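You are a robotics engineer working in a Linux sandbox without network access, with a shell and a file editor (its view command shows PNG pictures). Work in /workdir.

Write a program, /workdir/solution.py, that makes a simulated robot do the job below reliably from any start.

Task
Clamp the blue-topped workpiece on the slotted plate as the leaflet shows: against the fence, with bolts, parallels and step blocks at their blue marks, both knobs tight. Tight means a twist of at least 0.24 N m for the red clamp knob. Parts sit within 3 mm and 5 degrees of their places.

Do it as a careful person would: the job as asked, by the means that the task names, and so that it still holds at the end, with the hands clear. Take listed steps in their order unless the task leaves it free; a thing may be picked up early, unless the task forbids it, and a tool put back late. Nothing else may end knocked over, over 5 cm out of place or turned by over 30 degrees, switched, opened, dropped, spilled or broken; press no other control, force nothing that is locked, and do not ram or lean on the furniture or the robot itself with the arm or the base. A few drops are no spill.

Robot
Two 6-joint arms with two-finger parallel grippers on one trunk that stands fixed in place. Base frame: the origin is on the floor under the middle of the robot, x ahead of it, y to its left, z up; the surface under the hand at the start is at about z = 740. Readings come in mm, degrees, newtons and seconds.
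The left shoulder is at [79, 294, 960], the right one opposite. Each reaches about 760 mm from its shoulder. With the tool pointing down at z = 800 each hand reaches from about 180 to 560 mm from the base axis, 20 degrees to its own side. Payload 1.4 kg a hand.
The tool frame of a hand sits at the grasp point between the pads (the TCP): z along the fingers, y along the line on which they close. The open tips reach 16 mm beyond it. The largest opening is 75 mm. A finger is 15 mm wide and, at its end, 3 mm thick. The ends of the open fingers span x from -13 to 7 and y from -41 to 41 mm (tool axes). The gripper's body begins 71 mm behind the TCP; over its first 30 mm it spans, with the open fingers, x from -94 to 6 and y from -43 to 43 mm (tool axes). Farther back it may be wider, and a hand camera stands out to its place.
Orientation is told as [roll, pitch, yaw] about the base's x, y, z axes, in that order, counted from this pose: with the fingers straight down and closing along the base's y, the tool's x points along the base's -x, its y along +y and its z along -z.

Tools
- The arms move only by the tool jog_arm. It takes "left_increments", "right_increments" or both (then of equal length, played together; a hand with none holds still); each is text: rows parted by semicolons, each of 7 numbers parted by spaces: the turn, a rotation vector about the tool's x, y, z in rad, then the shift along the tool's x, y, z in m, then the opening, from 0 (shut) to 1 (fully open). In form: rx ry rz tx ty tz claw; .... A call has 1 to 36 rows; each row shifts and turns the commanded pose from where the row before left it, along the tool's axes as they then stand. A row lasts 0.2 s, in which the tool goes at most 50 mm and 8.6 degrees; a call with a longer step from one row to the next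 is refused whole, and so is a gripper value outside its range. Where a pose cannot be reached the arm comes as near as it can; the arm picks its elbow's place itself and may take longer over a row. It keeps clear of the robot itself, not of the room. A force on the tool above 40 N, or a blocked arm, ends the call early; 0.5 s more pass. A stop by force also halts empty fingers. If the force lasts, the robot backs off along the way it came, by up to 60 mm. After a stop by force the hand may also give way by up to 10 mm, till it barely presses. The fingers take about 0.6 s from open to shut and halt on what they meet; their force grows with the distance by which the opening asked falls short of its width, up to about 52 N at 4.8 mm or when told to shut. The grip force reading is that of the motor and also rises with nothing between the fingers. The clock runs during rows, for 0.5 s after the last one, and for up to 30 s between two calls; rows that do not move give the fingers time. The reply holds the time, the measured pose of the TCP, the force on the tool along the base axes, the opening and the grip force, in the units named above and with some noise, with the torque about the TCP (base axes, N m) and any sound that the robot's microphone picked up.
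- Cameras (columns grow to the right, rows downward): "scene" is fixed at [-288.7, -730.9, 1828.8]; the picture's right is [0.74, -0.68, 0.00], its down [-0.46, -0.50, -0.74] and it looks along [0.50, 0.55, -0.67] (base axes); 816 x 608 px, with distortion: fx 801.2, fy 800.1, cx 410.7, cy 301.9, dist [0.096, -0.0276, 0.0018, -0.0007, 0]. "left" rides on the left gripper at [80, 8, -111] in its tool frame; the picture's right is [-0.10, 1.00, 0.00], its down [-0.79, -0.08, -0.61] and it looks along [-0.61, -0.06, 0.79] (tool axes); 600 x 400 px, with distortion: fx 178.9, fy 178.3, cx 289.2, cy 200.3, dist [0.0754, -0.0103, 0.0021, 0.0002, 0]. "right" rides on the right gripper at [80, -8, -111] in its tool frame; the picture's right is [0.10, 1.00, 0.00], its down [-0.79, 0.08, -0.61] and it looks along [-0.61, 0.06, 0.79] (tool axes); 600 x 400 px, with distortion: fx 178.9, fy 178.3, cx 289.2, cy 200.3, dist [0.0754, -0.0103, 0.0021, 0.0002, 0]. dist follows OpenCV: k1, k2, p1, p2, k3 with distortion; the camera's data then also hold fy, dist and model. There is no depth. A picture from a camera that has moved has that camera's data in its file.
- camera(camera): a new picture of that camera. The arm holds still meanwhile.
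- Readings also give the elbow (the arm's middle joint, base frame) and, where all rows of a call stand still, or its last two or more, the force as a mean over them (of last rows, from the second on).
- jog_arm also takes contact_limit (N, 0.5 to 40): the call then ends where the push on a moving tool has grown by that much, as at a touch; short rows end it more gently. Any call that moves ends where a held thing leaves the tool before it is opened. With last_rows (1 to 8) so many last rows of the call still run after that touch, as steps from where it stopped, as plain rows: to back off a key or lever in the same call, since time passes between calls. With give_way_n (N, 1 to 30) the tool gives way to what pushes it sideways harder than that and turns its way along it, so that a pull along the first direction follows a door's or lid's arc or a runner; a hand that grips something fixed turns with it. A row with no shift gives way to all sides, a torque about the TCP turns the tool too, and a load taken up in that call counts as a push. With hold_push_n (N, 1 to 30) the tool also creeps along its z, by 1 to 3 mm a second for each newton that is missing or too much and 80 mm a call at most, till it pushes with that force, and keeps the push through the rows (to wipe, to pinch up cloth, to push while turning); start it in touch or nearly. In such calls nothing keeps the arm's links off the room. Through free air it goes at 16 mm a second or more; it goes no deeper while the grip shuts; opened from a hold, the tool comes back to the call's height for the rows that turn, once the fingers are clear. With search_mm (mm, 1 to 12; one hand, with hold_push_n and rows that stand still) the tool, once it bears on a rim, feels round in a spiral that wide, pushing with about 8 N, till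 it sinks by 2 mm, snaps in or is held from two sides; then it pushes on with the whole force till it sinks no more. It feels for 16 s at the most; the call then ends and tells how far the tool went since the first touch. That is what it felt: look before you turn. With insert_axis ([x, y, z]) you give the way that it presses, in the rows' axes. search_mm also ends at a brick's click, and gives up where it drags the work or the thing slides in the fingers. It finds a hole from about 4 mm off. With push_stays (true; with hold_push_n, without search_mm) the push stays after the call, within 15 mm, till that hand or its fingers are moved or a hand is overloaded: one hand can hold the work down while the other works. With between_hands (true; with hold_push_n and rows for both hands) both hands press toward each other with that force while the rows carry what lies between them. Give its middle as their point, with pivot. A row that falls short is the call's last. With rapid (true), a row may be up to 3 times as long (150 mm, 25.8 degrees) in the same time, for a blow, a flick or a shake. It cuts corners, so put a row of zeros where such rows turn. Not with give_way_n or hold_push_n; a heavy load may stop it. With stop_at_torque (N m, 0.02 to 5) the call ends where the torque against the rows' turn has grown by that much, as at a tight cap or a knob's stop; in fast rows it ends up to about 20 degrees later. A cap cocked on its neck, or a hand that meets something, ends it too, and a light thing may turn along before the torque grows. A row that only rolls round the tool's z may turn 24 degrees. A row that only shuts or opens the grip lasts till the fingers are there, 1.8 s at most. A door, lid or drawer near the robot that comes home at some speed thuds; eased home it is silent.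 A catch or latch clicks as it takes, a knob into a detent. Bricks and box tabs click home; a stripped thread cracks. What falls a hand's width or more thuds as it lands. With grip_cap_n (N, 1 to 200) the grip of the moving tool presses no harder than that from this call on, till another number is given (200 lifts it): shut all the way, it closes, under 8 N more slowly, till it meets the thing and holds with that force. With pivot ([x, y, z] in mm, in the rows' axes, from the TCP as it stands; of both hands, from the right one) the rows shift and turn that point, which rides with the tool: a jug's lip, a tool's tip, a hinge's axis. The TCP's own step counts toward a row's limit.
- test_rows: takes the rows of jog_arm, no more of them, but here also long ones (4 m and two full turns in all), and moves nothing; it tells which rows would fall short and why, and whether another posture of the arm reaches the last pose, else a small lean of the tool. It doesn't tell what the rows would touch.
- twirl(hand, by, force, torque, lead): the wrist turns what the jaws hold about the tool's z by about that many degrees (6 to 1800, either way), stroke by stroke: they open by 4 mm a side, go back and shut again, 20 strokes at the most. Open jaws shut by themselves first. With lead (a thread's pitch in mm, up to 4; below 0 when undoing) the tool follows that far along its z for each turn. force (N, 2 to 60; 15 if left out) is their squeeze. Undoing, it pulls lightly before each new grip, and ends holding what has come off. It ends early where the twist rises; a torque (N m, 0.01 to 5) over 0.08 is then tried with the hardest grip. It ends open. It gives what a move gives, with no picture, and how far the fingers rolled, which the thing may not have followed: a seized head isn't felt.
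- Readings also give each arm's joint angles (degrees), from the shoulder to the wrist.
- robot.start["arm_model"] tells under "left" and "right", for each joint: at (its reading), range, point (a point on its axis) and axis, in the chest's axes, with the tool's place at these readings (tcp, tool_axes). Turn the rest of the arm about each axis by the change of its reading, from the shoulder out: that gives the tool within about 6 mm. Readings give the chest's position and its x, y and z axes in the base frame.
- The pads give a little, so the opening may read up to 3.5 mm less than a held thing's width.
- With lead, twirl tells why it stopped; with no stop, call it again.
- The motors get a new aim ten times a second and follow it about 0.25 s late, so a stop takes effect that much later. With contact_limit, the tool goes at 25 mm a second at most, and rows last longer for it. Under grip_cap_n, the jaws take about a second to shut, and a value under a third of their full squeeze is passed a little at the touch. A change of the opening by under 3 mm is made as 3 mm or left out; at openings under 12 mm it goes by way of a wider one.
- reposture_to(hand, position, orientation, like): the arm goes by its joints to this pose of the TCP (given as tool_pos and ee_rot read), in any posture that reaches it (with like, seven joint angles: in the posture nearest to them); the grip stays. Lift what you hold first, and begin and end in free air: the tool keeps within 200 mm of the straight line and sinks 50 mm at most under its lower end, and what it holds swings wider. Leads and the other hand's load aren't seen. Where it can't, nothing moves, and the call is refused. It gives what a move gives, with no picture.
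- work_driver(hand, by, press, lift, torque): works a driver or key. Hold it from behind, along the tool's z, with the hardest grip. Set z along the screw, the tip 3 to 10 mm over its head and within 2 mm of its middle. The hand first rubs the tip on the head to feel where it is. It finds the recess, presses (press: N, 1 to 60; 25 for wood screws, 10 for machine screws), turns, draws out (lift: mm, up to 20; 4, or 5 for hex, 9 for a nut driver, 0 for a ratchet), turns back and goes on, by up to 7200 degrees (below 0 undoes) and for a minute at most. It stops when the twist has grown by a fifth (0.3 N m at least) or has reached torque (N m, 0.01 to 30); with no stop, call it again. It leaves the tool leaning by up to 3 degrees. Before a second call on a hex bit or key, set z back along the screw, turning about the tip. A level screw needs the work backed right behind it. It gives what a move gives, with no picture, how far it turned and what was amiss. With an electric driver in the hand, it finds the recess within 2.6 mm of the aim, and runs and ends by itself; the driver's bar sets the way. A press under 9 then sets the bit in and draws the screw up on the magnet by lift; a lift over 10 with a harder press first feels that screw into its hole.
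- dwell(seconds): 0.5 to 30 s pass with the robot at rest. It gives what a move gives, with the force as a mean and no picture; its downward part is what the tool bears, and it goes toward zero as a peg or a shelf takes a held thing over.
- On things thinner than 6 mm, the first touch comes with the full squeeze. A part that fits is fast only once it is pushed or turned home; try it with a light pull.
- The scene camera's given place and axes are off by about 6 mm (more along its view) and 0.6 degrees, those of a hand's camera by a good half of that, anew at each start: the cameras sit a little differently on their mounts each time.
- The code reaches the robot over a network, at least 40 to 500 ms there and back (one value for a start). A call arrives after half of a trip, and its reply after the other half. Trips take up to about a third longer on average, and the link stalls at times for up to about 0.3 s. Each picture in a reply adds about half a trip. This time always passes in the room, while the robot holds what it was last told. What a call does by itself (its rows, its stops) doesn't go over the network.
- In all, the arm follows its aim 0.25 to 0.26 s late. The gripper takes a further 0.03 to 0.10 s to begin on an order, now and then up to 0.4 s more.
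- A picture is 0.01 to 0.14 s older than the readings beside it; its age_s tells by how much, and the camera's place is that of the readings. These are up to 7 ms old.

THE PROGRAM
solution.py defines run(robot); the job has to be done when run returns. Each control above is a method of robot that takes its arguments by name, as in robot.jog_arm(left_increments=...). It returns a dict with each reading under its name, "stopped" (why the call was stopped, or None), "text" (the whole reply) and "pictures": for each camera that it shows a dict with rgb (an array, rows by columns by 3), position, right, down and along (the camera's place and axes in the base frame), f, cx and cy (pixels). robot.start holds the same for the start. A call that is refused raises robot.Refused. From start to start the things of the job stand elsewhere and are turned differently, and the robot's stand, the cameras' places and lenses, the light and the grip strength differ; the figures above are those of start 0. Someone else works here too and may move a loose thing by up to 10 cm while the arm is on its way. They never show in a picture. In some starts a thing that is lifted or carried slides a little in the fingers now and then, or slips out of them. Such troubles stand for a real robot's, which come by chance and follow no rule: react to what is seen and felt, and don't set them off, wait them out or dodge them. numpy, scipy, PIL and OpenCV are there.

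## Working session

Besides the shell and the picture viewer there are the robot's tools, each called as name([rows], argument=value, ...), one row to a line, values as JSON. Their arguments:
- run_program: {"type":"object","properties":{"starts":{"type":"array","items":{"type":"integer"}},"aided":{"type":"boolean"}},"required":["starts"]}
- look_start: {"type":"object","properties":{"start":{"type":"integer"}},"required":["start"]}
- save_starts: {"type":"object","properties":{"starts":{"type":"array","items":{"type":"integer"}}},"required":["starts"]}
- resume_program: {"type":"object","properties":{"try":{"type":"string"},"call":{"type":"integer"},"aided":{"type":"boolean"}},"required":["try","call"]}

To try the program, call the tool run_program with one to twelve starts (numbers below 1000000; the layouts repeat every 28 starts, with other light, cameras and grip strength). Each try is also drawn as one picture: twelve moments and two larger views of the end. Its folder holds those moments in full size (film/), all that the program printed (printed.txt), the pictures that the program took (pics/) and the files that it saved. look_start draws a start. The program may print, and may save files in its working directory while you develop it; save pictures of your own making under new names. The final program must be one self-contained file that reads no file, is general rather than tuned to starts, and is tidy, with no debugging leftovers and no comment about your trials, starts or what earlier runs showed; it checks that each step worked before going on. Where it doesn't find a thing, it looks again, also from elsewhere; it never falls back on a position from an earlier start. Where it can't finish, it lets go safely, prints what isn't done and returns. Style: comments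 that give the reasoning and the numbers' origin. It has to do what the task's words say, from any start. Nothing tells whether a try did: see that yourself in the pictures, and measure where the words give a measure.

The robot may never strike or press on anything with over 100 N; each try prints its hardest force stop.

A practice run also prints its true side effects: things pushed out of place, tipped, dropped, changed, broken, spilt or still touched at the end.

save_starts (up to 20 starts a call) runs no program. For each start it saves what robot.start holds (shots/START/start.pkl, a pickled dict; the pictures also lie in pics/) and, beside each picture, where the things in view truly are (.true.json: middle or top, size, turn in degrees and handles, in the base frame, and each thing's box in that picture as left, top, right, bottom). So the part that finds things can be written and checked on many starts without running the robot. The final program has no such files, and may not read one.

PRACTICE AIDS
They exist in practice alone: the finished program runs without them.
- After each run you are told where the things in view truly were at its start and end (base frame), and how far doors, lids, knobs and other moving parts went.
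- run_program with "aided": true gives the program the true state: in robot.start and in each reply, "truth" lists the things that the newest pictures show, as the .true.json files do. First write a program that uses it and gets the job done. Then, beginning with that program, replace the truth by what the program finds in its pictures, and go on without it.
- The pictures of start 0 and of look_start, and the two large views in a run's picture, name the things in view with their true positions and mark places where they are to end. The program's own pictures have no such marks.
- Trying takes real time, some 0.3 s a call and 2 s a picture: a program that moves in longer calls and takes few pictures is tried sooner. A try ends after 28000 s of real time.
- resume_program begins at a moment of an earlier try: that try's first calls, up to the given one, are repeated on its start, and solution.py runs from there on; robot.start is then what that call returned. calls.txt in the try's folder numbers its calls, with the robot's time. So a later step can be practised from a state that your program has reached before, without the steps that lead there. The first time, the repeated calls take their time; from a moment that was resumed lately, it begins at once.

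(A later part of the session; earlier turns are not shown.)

```bash
cd /workdir; ls; wc -l src/*; cat src/90_job.py
```

```text
build.py
cal1.py
cal2.py
cal3.py
dbg.txt
dev.py
drift.py
drift2.py
ds.py
ed.py
exp
fin.py
fing1.py
geo.py
holds.py
kin.py
lib0.py
mis.sh
mont.py
pics
plot.py
ql.py
rect.py
resume.py
runs
shots
sl.sh
solution.py
src
start0
sv.py
t_a.py
t_alias.py
t_asg.py
t_asg2.py
t_beam.py
t_bolt.py
t_close.py
t_crowd.py
t_edge.py
t_edge2.py
t_ent.py
t_far.py
t_far2.py
t_far3.py
t_far4.py
t_find.py
t_fing.py
t_fing2.py
t_fric.py
t_inplace.py
t_insp.py
t_knob.py
t_load.py
t_loose.py
t_moved.py
t_one.py
t_org.py
t_plan.py
t_rests.py
t_rev.py
t_shows.py
t_skew.py
t_slide.py
t_state.py
tab.py
td.py
tmp
tv.py
vis0.py
   134 src/10_geometry.py
   126 src/20_solids.py
   102 src/30_models.py
   275 src/35_parts.py
   168 src/40_vision.py
   299 src/45_finder.py
   336 src/50_arm.py
   121 src/60_bench.py
   200 src/70_rig.py
   178 src/75_scout.py
   197 src/80_planner.py
   303 src/85_handler.py
   102 src/87_winder.py
   268 src/90_job.py
  2809 total


# ---------------------------------------------------------------- the job

def lengthwise(x, y, z, end=1):
    """A pose on the plate with the part's x along the slots, pointing to the plate's `end`."""
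    return shift(x, y, z) @ turn(Z, 90 * end)


def nearest(poses, pose):
    return poses[norm(untwist(inv(pose) @ poses), axis=1).argmin()]


class Job:
    """The leaflet's steps. Heights follow from the parts' sizes, places from the blue marks."""

    # For each attempt at a step, in mm; the task allows 3, and measuring errs by up to 0.5.
    SLACKS = (1.8, 1.8, 2.0, 2.0, 2.2, 2.2, 2.4, 2.4, 2.6, 2.6)
    # A washer will follow its bolt. A block is aimed 0.7 mm outward, to leave its strap room.
    EXTRA_SLACK = {WASHER: 1.5, BLOCK: -0.4}
    HELD_DOWN_BY = {PARALLEL: WORKPIECE, WORKPIECE: STRAP, BLOCK: STRAP}  # till then they lie loose
    # The workpiece with the fence behind it, as one thing to be pinched.
    PAIR = Kind("workpiece", WORKPIECE.solid, None, None, turns(1), [],
                [Pinch(shift(y=-7), 64, (-9, 9, 2, 12))])

    def __init__(self, robot):
        self.rig = Rig(robot)
        self.bench, self.scout = self.rig.bench, Scout(self.rig)
        self.handler = Handler(self.rig, self.scout)
        self.placed = {}  # (kind, end of the plate) -> thing

    def fetch(self, thing, pose, **wishes):
        """Take a thing up for a pose; returns the arm and the pose's equal that suits the grasp."""
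        kind = thing.kind
        move = self.handler.fetch(thing, lambda: Stop(self.rig, kind, pose @ kind.symmetry,
                                                      self.bench.relief([thing]), **wishes))
        return move.arm, move.end

    def take_in_place(self, thing, goal, **wishes):
        """Grip a part that has only to be shifted; returns the same as `fetch`."""
        kind = thing.kind
        stop = Stop(self.rig, kind, thing.pose @ kind.symmetry, self.bench.relief([thing]),
                    [shift(*kind.middle(goal) - thing.middle)], **wishes)
        move = Move(stop, stop).feasible()
        self.handler.grasp(thing, move)
        return move.arm, nearest(goal @ kind.symmetry, move.start)

    def stand(self, thing, goal):
        """Stand a part on the plate or on the parallels, coming down well clear of the fence."""
        if thing.nearly_placed():
            arm, pose = self.take_in_place(thing, goal, tilt=30)
        else:
            arm, pose = self.fetch(thing, goal, tilt=30)
            self.handler.carry(arm, shift(-4) @ pose)
            arm.line(shift(-4, 0, 9) @ pose @ inv(arm.hold), 5)
        self.handler.put(arm, pose)
        self.handler.release(arm, pose)

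    def enter_slot(self, thing, goal):
        """Stand a bolt in the end pocket and work its head under the slot's lips."""
        handler, way = self.handler, -LAND_END - 11 - goal[Y, 3]
        arm, pose = self.fetch(thing, goal, tilt=30, closing=Y,
                               moves=[shift(y=y) for y in np.linspace(way - 5, 0, 5)[:-1]])
        mouth = shift(y=way) @ pose
        handler.carry(arm, shift(y=-5) @ mouth)
        handler.push(arm, shift(0, -5, 6) @ mouth)
        # The head has only 0.6 mm of play to each side, but pressed against the land's end it
        # snaps in as it is drawn past. It trails the soft arm by some 5 mm.
        for aside in (8, -11, 13, -13):
            handler.touch_down(arm, shift(y=-1.8) @ mouth, 0.5)
            sweep = ((0, 7), (-aside, 7), (aside, 7), (-aside / 2, 7), (0, 10), (0, 15))
            tools = np.array([shift(x, y, -0.7) @ mouth @ inv(arm.hold) for x, y in sweep])
            arm.follow(arm.joints(tools), 2, free=False)
            if (arm.tool @ arm.hold - mouth)[Y, 3] > 4.5:
                return arm, pose
            handler.push(arm, shift(y=-9) @ mouth)
        raise arm.fail("a bolt would not enter the slot")

    def slide_in(self, thing, goal):
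        """Bring a bolt to its mark. Gripped, it would tilt the soft wrist and wedge in the slot,
        so one open finger, leaning back, pushes it along with its very tip."""
        handler = self.handler
        if in_slot(BOLT, thing.pose):
            self.scout.review([thing], 4)
            arm, pose = self.take_in_place(thing, goal, closing=Y)
        else:
            arm, pose = self.enter_slot(thing, goal)
        tool = pose @ inv(arm.hold)
        tool = raised(tool, 3 - (tool[Z] @ HAND_OUTLINE[:2].T).min())
        way = (arm.tool - tool)[Y, 3]
        ahead = -np.sign(way) * 6  # at this opening the bolt trails the hand's middle by 6 mm
        arm.grip(20)
        arm.load, thing.pose = None, shift(y=way) @ pose
        leaning = about(goal[:3, 3] * [1, 1, 0], turn(X, 0.8 * ahead)) @ tool
        for y in np.linspace(way, ahead, int(abs(way) / 15) + 2):
            arm.line(shift(y=y) @ leaning, 5)
            lag = arm.miss(shift(y=y) @ leaning, handler.PAD_MIDDLE)[Y]
            thing.pose = shift(y=y - lag - ahead) @ pose
            if abs(lag) > 10:
                raise Mishap("a bolt sticks in the slot")
        arm.line(tool, 4)
        self.rig.snap(arm)
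        arm.settle(tool, [1.5, 0.5, 2, 1, 1.5, 2], handler.PAD_MIDDLE)
        for opening in (6, 20):  # closing centres it
            arm.grip(opening)
        handler.lift(arm)
        thing.pose = pose
        handler.track(thing, arm, 1.5, 0.15)

    def plug_in(self, thing, goal):
        """Set the fence's pins into their holes."""
        arm, pose = self.fetch(thing, goal, tilt=30)
        self.handler.insert(arm, raised(pose, 10), 10)
        self.handler.lower(arm, pose)
        self.handler.release(arm, pose)

    def seat(self, thing, goal):
        """Stand the workpiece just short of the fence, then pinch the two together."""
        handler = self.handler
        self.stand(thing, shift(-1.8) @ goal)
        thing.pose = nearest(thing.pose @ WORKPIECE.symmetry, goal)
        stop = Stop(self.rig, self.PAIR, goal[None], self.bench.relief([thing]))
        move = Move(stop, stop).feasible()
        handler.straddle(thing, move)
        handler.close(thing, move)
        thing.pose = shift(y=thing.pose[Y, 3]) @ goal
        move.arm.grip(MAX_OPENING)
        handler.lift(move.arm)
        handler.track(thing, move.arm, 1.5, 0.15)

    def bolt_tip(self, goal):
        bolt = self.placed[BOLT, np.sign(goal[Y, 3])]
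        self.scout.review([bolt])
        return apply(bolt.pose, np.array([[0, 0, 78]]))[0]

    def lay_strap(self, thing, goal):
        """Lower a strap over its bolt, well clear of the block's top step, then back onto the
        step below."""
        handler, tip, end = self.handler, self.bolt_tip(goal), np.sign(goal[Y, 3])
        # Its heel keeps 2 mm off the top step, which begins 13.5 mm beyond the block's middle.
        excess = end * (goal[Y, 3] - self.placed[BLOCK, end].middle[Y]) + 35 + 2 - 13.5
        goal = shift(y=-end * np.clip(excess, 0, 1)) @ goal
        if thing.nearly_placed():
            arm, pose = self.take_in_place(thing, goal, tilt=25)
        else:
            arm, pose = self.fetch(thing, goal, tilt=25)
            inward = shift(tip[X], -3 * end) @ pose
            handler.insert(arm, raised(inward, tip[Z] - goal[Z, 3]), 12)
            handler.lower(arm, raised(inward, 7))
        handler.put(arm, shift(tip[X] / 2) @ pose)
        handler.release(arm, pose)

    def lay_washer(self, thing, goal):
        """Lower a washer over its bolt and let it drop the last bit, for the fingers' sake."""
        handler, tip = self.handler, self.bolt_tip(goal)
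        arm, pose = self.fetch(thing, shift(*tip[:2], goal[Z, 3] + 4), tilt=25)
        handler.insert(arm, raised(pose, tip[Z] - goal[Z, 3] - 4), 11)
        handler.release(arm, raised(pose, -4))

    def screw_on(self, knob, goal):
        """Set a knob on its bolt, down which it slides by 8 mm to the thread, and wind it tight."""
        handler = self.handler
        if knob.near_goal() and knob.pose[Z, Z] > 0.9:
            self.scout.review([knob], height=1.5)
        else:
            arm, pose = self.fetch(knob, shift(*self.bolt_tip(goal)), tilt=20)
            handler.insert(arm, pose, 8)
            handler.let_go(arm, raised(pose, -8))
            handler.track(knob, arm, 0.8, 0.5)
        # If it has been tightened off its mark, two turns back set the bolt free again.
        Winder(handler, knob, goal).tighten(back=720 * (knob.pose[Z, 3] < goal[Z, 3] + 1))

    def steps(self):
        for end in (1, -1):
            yield BOLT, end, lengthwise(0, end * BOLT_Y, SLOT_FLOOR), self.slide_in
        yield FENCE, 0, lengthwise(FENCE_X, 0, -10), self.plug_in
        for end in (-1, 1):
            yield PARALLEL, end, lengthwise(-12.2, end * PARALLEL_Y, 0), self.stand
        yield WORKPIECE, 0, lengthwise(0, 0, 16), self.seat
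        for end in (-1, 1):
            yield BLOCK, end, lengthwise(0, end * 78.2, 0, end), self.stand
        for end in (-1, 1):
            yield STRAP, end, lengthwise(0, end * 55, 36, end), self.lay_strap
        for end in (-1, 1):
            yield WASHER, end, shift(*self.placed[BOLT, end].pose[:2, 3], 46), self.lay_washer
        for end in (-1, 1):
            yield KNOB, end, shift(0, end * BOLT_Y, 50), self.screw_on

    def is_done(self, thing, slack):
        """After a mishap: look for a thing that was left on the plate; it may have fallen, or
        have come to rest in its place anyway."""
        if thing.near_goal() or in_slot(thing.kind, thing.pose):
            self.scout.locate(thing)
        # The workpiece and the knobs take more than placing.
        return thing.kind not in (WORKPIECE, KNOB) and thing.near_goal() and thing.error() < slack

    def disturbed(self):
        """Strike off the placed parts that lay loose and have been moved; returns whether any have."""
        before = len(self.placed)
        for key, thing in list(self.placed.items()):
            covers = [t for t in self.bench.things if t.kind is self.HELD_DOWN_BY.get(thing.kind)]
            if covers and not any(t.near_goal() and norm(t.middle - thing.middle) < 70 for t in covers):
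                if not self.scout.still_there(thing):
                    print(f"Mishap: a {thing.kind.name} is no longer in its place.")
                    del self.placed[key]
        return len(self.placed) < before

    def do(self, kind, end, goal, skill):
        """Carry out one step, and again after a mishap, each time with a little more slack. It is
        broken off if an earlier step turns out to be undone."""
        free = [t for t in self.bench.things if t.kind is kind and t not in self.placed.values()]
        thing = min(free, key=lambda t: np.inf if t.pose is None else norm(t.middle - goal[:3, 3]))
        upset, thing.goal = thing.goal is not None, goal
        for slack in np.add(self.SLACKS, self.EXTRA_SLACK.get(kind, 0)):
            try:
                if upset:
                    self.handler.recover()
                if not (upset and self.is_done(thing, slack)):
                    skill(thing, goal)
                shows = kind is KNOB or self.scout.review([thing])
                if self.disturbed():
                    return
                if not shows:
                    raise Mishap(f"a {kind.name} does not show in its place")
                if thing.error() > slack:
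                    raise Mishap(f"a {kind.name} is {thing.error():.1f} mm off its place")
                self.placed[kind, end] = thing
                return
            except Mishap as mishap:
                print(f"Mishap: {mishap}.")
                upset = True
        raise Mishap(f"a {kind.name} could not be put in its place")

    def build(self):
        """Always do the first step that is not done; of 14, a few may come round again."""
        for _ in range(24):
            due = next((step for step in self.steps() if step[:2] not in self.placed), None)
            if due is None:
                return
            self.do(*due)

    def inspect(self):
        """Measure the clamp once more, since tightening may have shifted something."""
        for side in (-1, 1):
            self.scout.review([thing for (kind, end), thing in self.placed.items()
                               if end * side >= 0 and kind in (WORKPIECE, BLOCK, STRAP, KNOB)])

    def report(self):
        # Bolts and washers are hidden by now; they are where their knobs are.
        faults = [f"{thing.kind.name} not placed" for thing in self.bench.things
                  if thing not in self.placed.values()]
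        faults += [f"{thing.kind.name} {thing.error():.1f} mm off" for thing in self.placed.values()
                   if thing.kind not in (BOLT, WASHER) and thing.error() > 3]
        print("Not done: " + ", ".join(faults) + "." if faults else "The workpiece is clamped.")

    def run(self):
        try:
            self.scout.survey()
            self.build()
            self.inspect()
        except Exception as trouble:  # whatever ends the job, the hands must still let go
            print(f"Stopping: {trouble}.")
        self.handler.withdraw()
        self.report()


def run(robot):
    Job(robot).run()
```

```bash
cd /workdir; cat src/75_scout.py; cat exp/log.py
```

```text
# ---------------------------------------------------------------- finding the parts

class Scout:
    """Finds the parts and keeps track of them."""

    # Table points that together show each arm's half of the bench; more for a second round.
    TOURS = [{1: [(-140, 40), (-130, 230), (0, 280), (185, 265), (140, 70)],
              -1: [(-140, -120), (-140, -310), (-20, -280), (110, -290), (100, -170)]},
             {1: [(-120, 140), (-60, 320), (60, 200), (100, 320), (230, 290), (120, 0)],
              -1: [(-120, -30), (-80, -220), (-100, -400), (30, -390), (30, -210), (190, -330),
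                   (130, -90)]}]
    # True parts score 1.0 to 1.7 from close by and a little less from afar; chance gives up to 0.8.
    LIKELY, SURE, CLEAR = 0.65, 0.9, 1.1

    def __init__(self, rig):
        self.rig, self.bench = rig, rig.bench
        self.latest = None  # the last view that was taken of the plate

    def tour(self, arm, number):
        return [view for x, y in self.TOURS[number % 2][arm.side]
                for view in self.rig.look(arm, (x, y, TABLE), 230, radius=90)]

    def survey(self):
        """Calibrate the arms and find the fixtures and the parts."""
        bench, views = self.bench, []
        for arm in self.rig.arms:
            self.rig.calibrate(arm)
            views += self.tour(arm, 0)
        bench.fixtures[LEAFLET] = find_leaflet(views)
        del bench.zones[LEAFLET_ZONE]
        board = find_board(views)
        if board.support > 0.3:
            bench.fixtures[BOARD] = board.pose
        # What is found masks its place for the rest, so the clearest sightings go first. Before
        # all come the bolts, whose shiny ends look like other parts lying behind them.
        self.assign(views, bench.missing(BOLT), self.SURE)
        self.assign(views, bench.missing(), self.CLEAR)
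        self.assign(views, bench.missing(), self.LIKELY)
        if bench.missing():
            views += self.tour(self.rig.arms[1], 1) + self.tour(self.rig.arms[0], 1)
            self.assign(views, bench.missing(), self.LIKELY)
        bench.chart(views)
        del bench.zones[TALL_ZONE]
        bench.begun = True

    def sightings(self, views, kind, centre, half, spots, but, expected=()):
        """Sightings round a point, scored also by where they lie; `but` are the things sought."""
        fixtures, others = self.bench.fixtures, self.bench.solids(but)
        seats = [fixtures[BOARD] @ place for place in BOARD_PLACES.get(kind, []) if BOARD in fixtures]
        seats = [pose for pose in seats if norm((kind.middle(pose) - centre)[:2]) < half]
        found = find(views, kind, self.bench.ground(centre, half), others, spots, expected, seats)
        found = [s for s in found if on_table(s.middle)]
        missed = [pose for thing in but if thing.kind is kind for pose in thing.not_at]
        for s in found:
            s.score -= 0.2 * max(kind.matches(s.pose, missed) - 1, 0)
            # A piece of something bigger can look like a part; so can the leaflet's margin. But on
            # table that the survey found bare, what lies round a pale part is mostly its shadow.
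            bare = self.bench.begun and not self.bench.in_litter(apply(s.pose, kind.skin))
            weight = 0.2 if bare and kind.paint is not black else 0.8
            s.score -= weight * ramp(crowding(s.views, kind, s.pose, others), 0.25, 0.65)
            s.score -= 0.5 * (LEAFLET.distance(apply(inv(fixtures[LEAFLET]), s.middle[None]))[0] < 3)
        if kind is PARALLEL:
            found = [s for s in found if not on_plate(s.middle)]
            found += parallels_on_plate(views, centre, half, others, expected) if self.bench.begun else []
        found.sort(key=lambda s: -s.score)
        return [s for s in found if not any(
            t.overlaps(s) for t in self.bench.things if t.pose is not None and t not in but)]

    def assign(self, views, things, least, centre=np.zeros(3), half=500):
        """Give the things the best sightings round a point."""
        missing, seen = list(things), []
        if any(thing.kind is FENCE for thing in things):
            missing += [Thing(CAP), Thing(CAP)]
        kinds = dict.fromkeys(thing.kind for thing in missing)
        found = [s for kind in kinds for s in self.sightings(views, kind, centre, half, 11, things)]
        for sighting in found:
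            # Far from the plate lie the other jobs' parts, some of which look much alike.
            sighting.score -= max(norm(sighting.middle) - 400, 0) / 300
        for sighting in sorted(found, key=lambda s: -s.score):
            takers = [thing for thing in missing if thing.kind is sighting.kind]
            if takers and sighting.score > least and not any(t.overlaps(sighting) for t in seen):
                takers[0].pose = sighting.pose
                if sighting.score > self.CLEAR:
                    takers[0].last_known = sighting.pose
                missing.remove(takers[0])
                seen.append(takers[0])

    def views_of(self, point, distance, radius, count, avoid=()):
        """Views of a point from different sides, by the nearer arm if it can."""
        views = []
        for arm in sorted(self.rig.arms, key=lambda arm: norm(arm.shoulder - point)):
            while len(views) < count:
                more = self.rig.look(arm, point, distance, radius=radius, tilt=35, avoid=[*views, *avoid])
                if not more:
                    break
                views += more
        if not views:
            raise Mishap("neither arm can get a view of a part")
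        return views

    def inspect(self, thing, sure, tried):
        """Look closely at where a thing should be, and renew its pose; None if it is not there.
        The views are unlike those in `tried`, to which they are added."""
        kind, centre = thing.kind, thing.middle
        views = self.views_of(centre, 140, kind.solid.radius, 2, tried[-4:])
        tried += views
        expected = [thing.pose, thing.goal] if thing.near_goal() else [thing.pose]
        found = self.sightings(views, kind, centre, 35, 2, [thing], expected)
        # Where it is known to have been, less proof will do; it may lie against a dark background.
        known = [] if thing.last_known is None else [thing.last_known]
        found = [s for s in found if s.score + 0.2 * kind.matches(s.pose, known) > sure]
        # Its own shadow can score as well as a black part, so where it is expected comes first.
        best = max(found, default=None, key=lambda s: s.score + 0.4 * kind.matches(s.pose, expected[:1]))
        thing.pose = best and best.pose
        if thing.pose is not None and not thing.near_goal():
            self.ground(thing, views)
        for rival in (STRAP, BLOCK, CAP):
            if thing.pose is not None and rival.paint is kind.paint and rival is not kind:
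                if any(s.score > best.score and thing.overlaps(s)
                       for s in self.sightings(views, rival, thing.middle, 25, 1, [thing])):
                    thing.pose = None

    def ground(self, thing, views):
        """Pictures tell height only to 2 or 3 mm, so a part that near a support is set on it."""
        levels = np.array([TABLE, TABLE + 8, 0] + [TABLE + 17] * (thing.kind is WASHER))
        gaps = levels - thing.kind.solid.lowest(thing.pose)
        if abs(gaps).min() < 3.5:
            pose = raised(thing.pose, gaps[abs(gaps).argmin()])
            thing.pose = Fit(views, thing.kind.solid, pose, flat_doubt(pose, 2, 1, 0.1),
                             self.bench.solids([thing])).pose

    def review(self, things, sideways=1.5, height=0.15):
        """Measure built-in parts, whose height is known, from two sides; returns whether they
        all show as they should."""
        middle = np.mean([thing.middle for thing in things], 0)
        radius = max(norm(thing.middle - middle) + thing.kind.solid.radius for thing in things)
        views, sound = self.views_of(middle, max(130, 2.5 * radius), radius, 2), True
        for thing in things:
            near, far = (Fit(views, thing.kind.solid, thing.pose, flat_doubt(thing.pose, doubt, 2, height),
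                             self.bench.solids([thing])) for doubt in (sideways, 4.5))
            fit = far if far.merit > 1.2 * near.merit else near
            thing.pose = fit.pose
            sound &= fit.support > 0.3 or fit.count < 30  # a true fit has 0.4 to 0.8
        self.latest = views[-1]
        return sound

    def still_there(self, thing):
        """Whether a built-in part is in its place; in doubt it is given a closer look."""
        fit = Fit([self.latest], thing.kind.solid, thing.pose, flat_doubt(thing.pose, 1, 1, 0.15),
                  self.bench.solids([thing]))
        return fit.support > 0.45 or fit.count < 20 or self.review([thing]) and thing.error() < 3

    def locate(self, thing):
        """Make sure of a thing's pose; if it has gone, search round its place and then all over."""
        known = thing.last_known
        last = thing.pose if known is None else known
        centre, tried = None if last is None else thing.kind.middle(last), []
        for attempt in range(6):
            if attempt == 1 and known is not None:
                thing.pose = known
            elif attempt in (2, 3) and last is not None:
                views = self.views_of(centre * [1, 1, 0] + [0, 0, TABLE], 120 + 50 * attempt, 90, 3)
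                self.assign(views, [thing], self.LIKELY, centre, 150)
            elif attempt > 1:
                views = [view for arm in self.rig.arms for view in self.tour(arm, attempt)]
                self.assign(views, [thing], self.LIKELY)
            if thing.pose is not None:
                self.inspect(thing, self.SURE - 0.035 * attempt, tried)
            if thing.pose is not None:
                break
        else:
            raise Mishap(f"a {thing.kind.name} was not found")
        # A block may have tumbled; of the two poses that look alike, it takes the lesser turn.
        if thing.kind is BLOCK and known is not None and norm((thing.middle - centre)[:2]) < 120:
            thing.pose = thing.last_known = min(thing.pose, thing.pose @ ON_BACK,
                                                key=lambda pose: norm(untwist(inv(known) @ pose)[3:]))
import pickle, builtins, time as _time, traceback, functools
_f=open('dbg.txt','w')
np.set_printoptions(precision=2,suppress=True,linewidth=220)
def dbg(*a): builtins.print(*a,file=_f,flush=True)
SNAPS=[];_n=[0];TRUTH={};CALLS=[0];NOW=[0.]
class Spy:
    """counts calls, keeps truth"""
    def __init__(s,r): s._r=r;s.start=r.start;s.Refused=r.Refused;s._note(r.start)
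    def _note(s,rep):
        NOW[0]=rep.get('time_s',NOW[0])
        if rep.get('truth'): TRUTH['last']=rep['truth']
        for t in rep.get('truth') or []: TRUTH[t['name'],tuple(t['centre'])]=t
    def __getattr__(s,n):
        if n.startswith('_'): raise AttributeError(n)
        f=getattr(s._r,n)
        def g(**kw):
            CALLS[0]+=1;rep=f(**kw);s._note(rep);return rep
        return g
_pic=Arm.picture
def _picture(self):
    _n[0]+=1;return _pic(self)
Arm.picture=_picture
_snap=Rig.snap;_PF=[None];_F=Fit.__init__
def _Fw(self,views,shape,*a,**k):
    _F(self,views,shape,*a,**k)
    if shape is PLATE_MARKS: _PF[0]=self
Fit.__init__=_Fw
def _snapw(self,arm,**kw):
    v=_snap(self,arm,**kw);v.n=_n[0];v.plate=_PF[0]
    SNAPS.append(dict(n=_n[0],call=CALLS[0],name=arm.name,pose=v.pose,tool=arm.tool,opening=arm.opening,base=arm.model.base(),q=arm.q,play=arm.play,locked=v.locked,hold=arm.hold,brown=arm.brown.copy(),load=arm.load and arm.load.kind.name,things=[(t.kind.name,t.pose) for t in self.bench.things],fixtures={n:self.bench.fixtures.get(s) for n,s in(('board',BOARD),('leaflet',LEAFLET))},truth=TRUTH.get('last')))
    dbg('    snap',_n[0],arm.name[0],'t=%.0f'%NOW[0],'plate n=%d s=%.2f'%(v.plate.count,v.plate.support),untwist(v.plate.pose).round(1) if v.locked else 'UNLOCKED')
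    return v
Rig.snap=_snapw
def dump(**kw): pickle.dump(dict(snaps=SNAPS,truth=[v for k,v in TRUTH.items() if k!='last'],**kw),open('log.pkl','wb'))
_send=Arm.send;_last=['']
_halt=Arm.halt
def _haltw(self,m):
    _last[0]=[l for l in self.reply['text'].split('\n') if not l.startswith(('left_','right_','time_s','chest')) and l.strip()];dbg('  !! HALT',m,self.q,_last[0]);return _halt(self,m)
Arm.halt=_haltw
def _sendw(self,commands,**kw):
    _from=self.command.copy()
    try: _send(self,commands,**kw)
    except Mishap as e: dbg('  !! MISHAP',e,self.q,'from',_from,'to',commands[-1],_last[0]);raise
    extra=[l for l in self.reply['text'].split('\n') if not l.startswith(('left_','right_','time_s','chest','left joints allow','right joints allow','stops so far')) and l.strip()]
    if extra or abs(self.q-commands[-1]).max()>4: dbg('  !! send',self.name,(self.q-commands[-1]),self.q,extra,self.reply[self.name+'_force'],'t=%.0f'%NOW[0])
Arm.send=_sendw
def P6(p): return 'None' if p is None else '(%.1f %.1f %.1f yaw %.1f tilt %.1f)'%(*p[:3,3],np.degrees(np.arctan2(p[1,0],p[0,0])),np.degrees(np.arccos(np.clip(p[2,2],-1,1))))
def vs_truth(rig,thing,pose=None):
    pose=thing.pose if pose is None else pose
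    if pose is None or 'last' not in TRUTH: return ''
    T=[t for t in true_things(TRUTH['last'],plate_origin(rig.arms[0].model.base())) if t.kind is thing.kind]
    if not T: return 'truth?'
    m=thing.kind.middle(pose);t=min(T,key=lambda t:norm(t.middle-m))
    return 'err %s yaw %.0f%s'%((m-t.middle).round(1),thing.kind.gap(t.pose,pose)[5],' T%d'%t.tilt if t.tilt else '')
_sightings=Scout.sightings
def _sightingsw(self,views,kind,*a,**k):
    S=_sightings(self,views,kind,*a,**k);dbg('   sightings',kind.name,[v.n for v in views][-3:],' | '.join('%.2f+%.2f %s'%(s.contrast,s.fit.support,s.middle.round()) for s in S[:4]));return S
Scout.sightings=_sightingsw
_inspect=Scout.inspect
def _inspectw(self,t,*a):
    _inspect(self,t,*a);dbg('  inspect',t.kind.name,P6(t.pose),vs_truth(self.rig,t),'cpu %.0f'%_time.process_time())
Scout.inspect=_inspectw
LOGQ=[]
def _wrap(cls,name,after,before=None):
    f=getattr(cls,name)
    def g(self,*a,**k):
        if before: before(self,*a,**k)
        r=f(self,*a,**k);after(self,r,*a,**k);return r
    setattr(cls,name,g)
_wrap(Arm,'send',lambda s,r,*a,**k:LOGQ.append((NOW[0],s.side,*s.command,*s.q,*s.reply[s.name+'_force'],*s.reply[s.name+'_wrist_torque'],s.opening,s.reply[s.name+'_gripper_force'],*s.bias,*s.lead)))
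SYNC=[]
_wrap(Arm,'synchronise',lambda s,r:SYNC.append((NOW[0],s.side,*s.command,*s._q0,*s.q)),lambda s:setattr(s,'_q0',s.q))
_c0=[0]
def _b(s,*a,**k): _c0[0]=CALLS[0]
_wrap(Arm,'settle',lambda s,r,goal,slack,point,*a,**k:dbg('     settle',CALLS[0]-_c0[0],s.miss(goal,point),a),_b)
_wrap(Arm,'grip',lambda s,r,o:dbg('     grip %.1f -> %.1f'%(o,s.opening)))
def _tb(s,t,*a,**k): s._p=t.pose
_wrap(Handler,'track',lambda s,r,t,*a:dbg('   track',t.kind.name,P6(t.pose),'moved',t.kind.gap(s._p,t.pose).round(1),vs_truth(s.rig,t)),_tb)
_S=Sighting.__init__
def _Sw(self,views,*a,**k):
    _S(self,views,*a,**k)
    if len(views)==1 and sys._getframe(1).f_code.co_name=='track': dbg('     sight c=%.2f s=%.2f n=%d'%(self.contrast,self.fit.support,self.fit.count))
import sys
Sighting.__init__=_Sw
_wrap(Handler,'fit_load',lambda s,f,arm,v,*sp:(lambda g:dbg('     load s=%.2f n=%d'%(f.support,f.count),untwist(inv(arm.tool)@f.pose@inv(arm.hold)).round(1),'d2=%.0f'%(g@f.information@g)))(untwist(inv(arm.tool@arm.hold)@f.pose)))
_wrap(Handler,'see_load',lambda s,r,arm,**k:dbg('   see_load','SLID' if r else '',P6(arm.tool@arm.hold),vs_truth(s.rig,arm.load,arm.tool@arm.hold)))
_wrap(Handler,'feel_load',lambda s,r,arm,pose,*a,**k:dbg('  feel_load',P6(arm.tool@arm.hold),vs_truth(s.rig,arm.load,arm.tool@arm.hold)))
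_wrap(Handler,'approach',lambda s,r,arm,pose,*a,**k:dbg('  approach ->%.1f'%s.height(arm,pose),P6(arm.tool@arm.hold),'F',arm.reply[arm.name+'_force']))
def _pk(s,t,m):
    tl=m.start@inv(m.hold);dbg(' pick',t.kind.name,m.arm.name,'cost %.1f w %.0f'%(m.cost,m.width),'tilt %.0f'%np.degrees(np.arccos(-tl[2,2])),'q',m.arm.joints(tl).round(),'hold',untwist(m.hold).round(),'to',P6(m.end))
_wrap(Handler,'straddle',lambda *a:None,_pk)
_wrap(Handler,'push',lambda s,r,arm,*a,**k:dbg('  push short',r.round(1),P6(arm.tool@arm.hold)))
_wrap(Scout,'review',lambda s,r,T,*a,**k:[dbg('  review',t.kind.name,P6(t.pose),vs_truth(s.rig,t)) for t in T])
_wrap(Job,'do',lambda s,r,kind,end,*a:dbg('DONE',kind.name,end,(kind,end) in s.placed and P6(s.placed[kind,end].pose),'call',CALLS[0],'t=%.0f cpu %.0f'%(NOW[0],_time.process_time())),lambda s,kind,end,*a:dbg('STEP',kind.name,end))
_wrap(Handler,'touch_down',lambda s,r,arm,pose,*a:dbg('  touch_down off %.1f'%r,P6(arm.tool@arm.hold),'aim',P6(pose)))
_wrap(Winder,'swing',lambda s,r,a,b,free=False,corrected=False:free or dbg('   wind %d'%b,'miss',s.arm.miss(s.tool(b),Handler.PAD_MIDDLE).round(1),'F',s.arm.reply[s.arm.name+'_force'],'T',s.arm.reply[s.arm.name+'_wrist_torque'],'w',s.arm.opening))
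def print(*a):
    dbg('PRINT',*a,'t=%.0f'%NOW[0])
    if sys.exc_info()[0] not in(None,Mishap): dbg(traceback.format_exc())
    if not a[0].startswith('Mishap'): builtins.print(*a)
CHECK={};RESUME=None
FIX=dict(plate=PLATE,board=BOARD,leaflet=LEAFLET,beam=BEAM,tall=TALL_ZONE,lz=LEAFLET_ZONE);FIXN={v:k for k,v in FIX.items()}
def save_state(job,name):
    b=job.bench
    CHECK[name]=dict(call=CALLS[0],n=_n[0],arms=[dict({k:v for k,v in vars(a).items() if k in('q','play','command','lead','bias','claw','brown','width')},state=a.model.state,cov=a.model.covariance) for a in job.rig.arms],
      things=[t.pose for t in b.things],placed={(k.name,e):b.things.index(t) for (k,e),t in job.placed.items()},litter=np.packbits(b.litter),fixtures={FIXN[s]:p for s,p in b.fixtures.items() if s in FIXN},zones={FIXN[s]:p for s,p in b.zones.items() if s in FIXN})
    CHECK[name]=pickle.loads(pickle.dumps(CHECK[name]));pickle.dump(CHECK,open('check.pkl','wb'))
def load_state(job,S):
    b=job.bench;K={k.name:k for k in Bench.PARTS}
    for a,s in zip(job.rig.arms,S['arms']):
        a.model.state=s.pop('state');a.model.covariance=s.pop('cov');vars(a).update(s)
    for t,p in zip(b.things,S['things']): t.pose=p
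    job.placed.update({(K[k],e):b.things[i] for (k,e),i in S['placed'].items()})
    b.litter=np.unpackbits(S['litter'])[:b.litter.size].reshape(b.litter.shape)>0
    b.fixtures={FIX[k]:p for k,p in S['fixtures'].items()};b.zones={FIX[k]:p for k,p in S['zones'].items()};b.begun=True;CALLS[0]=S['call']
    for k,e,g,_ in job.steps():
        if (k,e) not in job.placed: break
        job.placed[k,e].goal=g;job.placed[k,e].last_known=job.placed[k,e].pose
_do=Job.do
def _dow(self,kind,end,*a):
    save_state(self,'%s%d'%(kind.name,end));_do(self,kind,end,*a);save_state(self,'last')
Job.do=_dow
def run(robot):
    job=Job(Spy(robot))
    if RESUME: load_state(job,pickle.loads(RESUME));job.scout.survey=lambda:None
    try: job.run()
    except Exception: dbg(traceback.format_exc());builtins.print(traceback.format_exc()[-100:])
    finally: dump(q=np.array(LOGQ),sync=np.array(SYNC))
```

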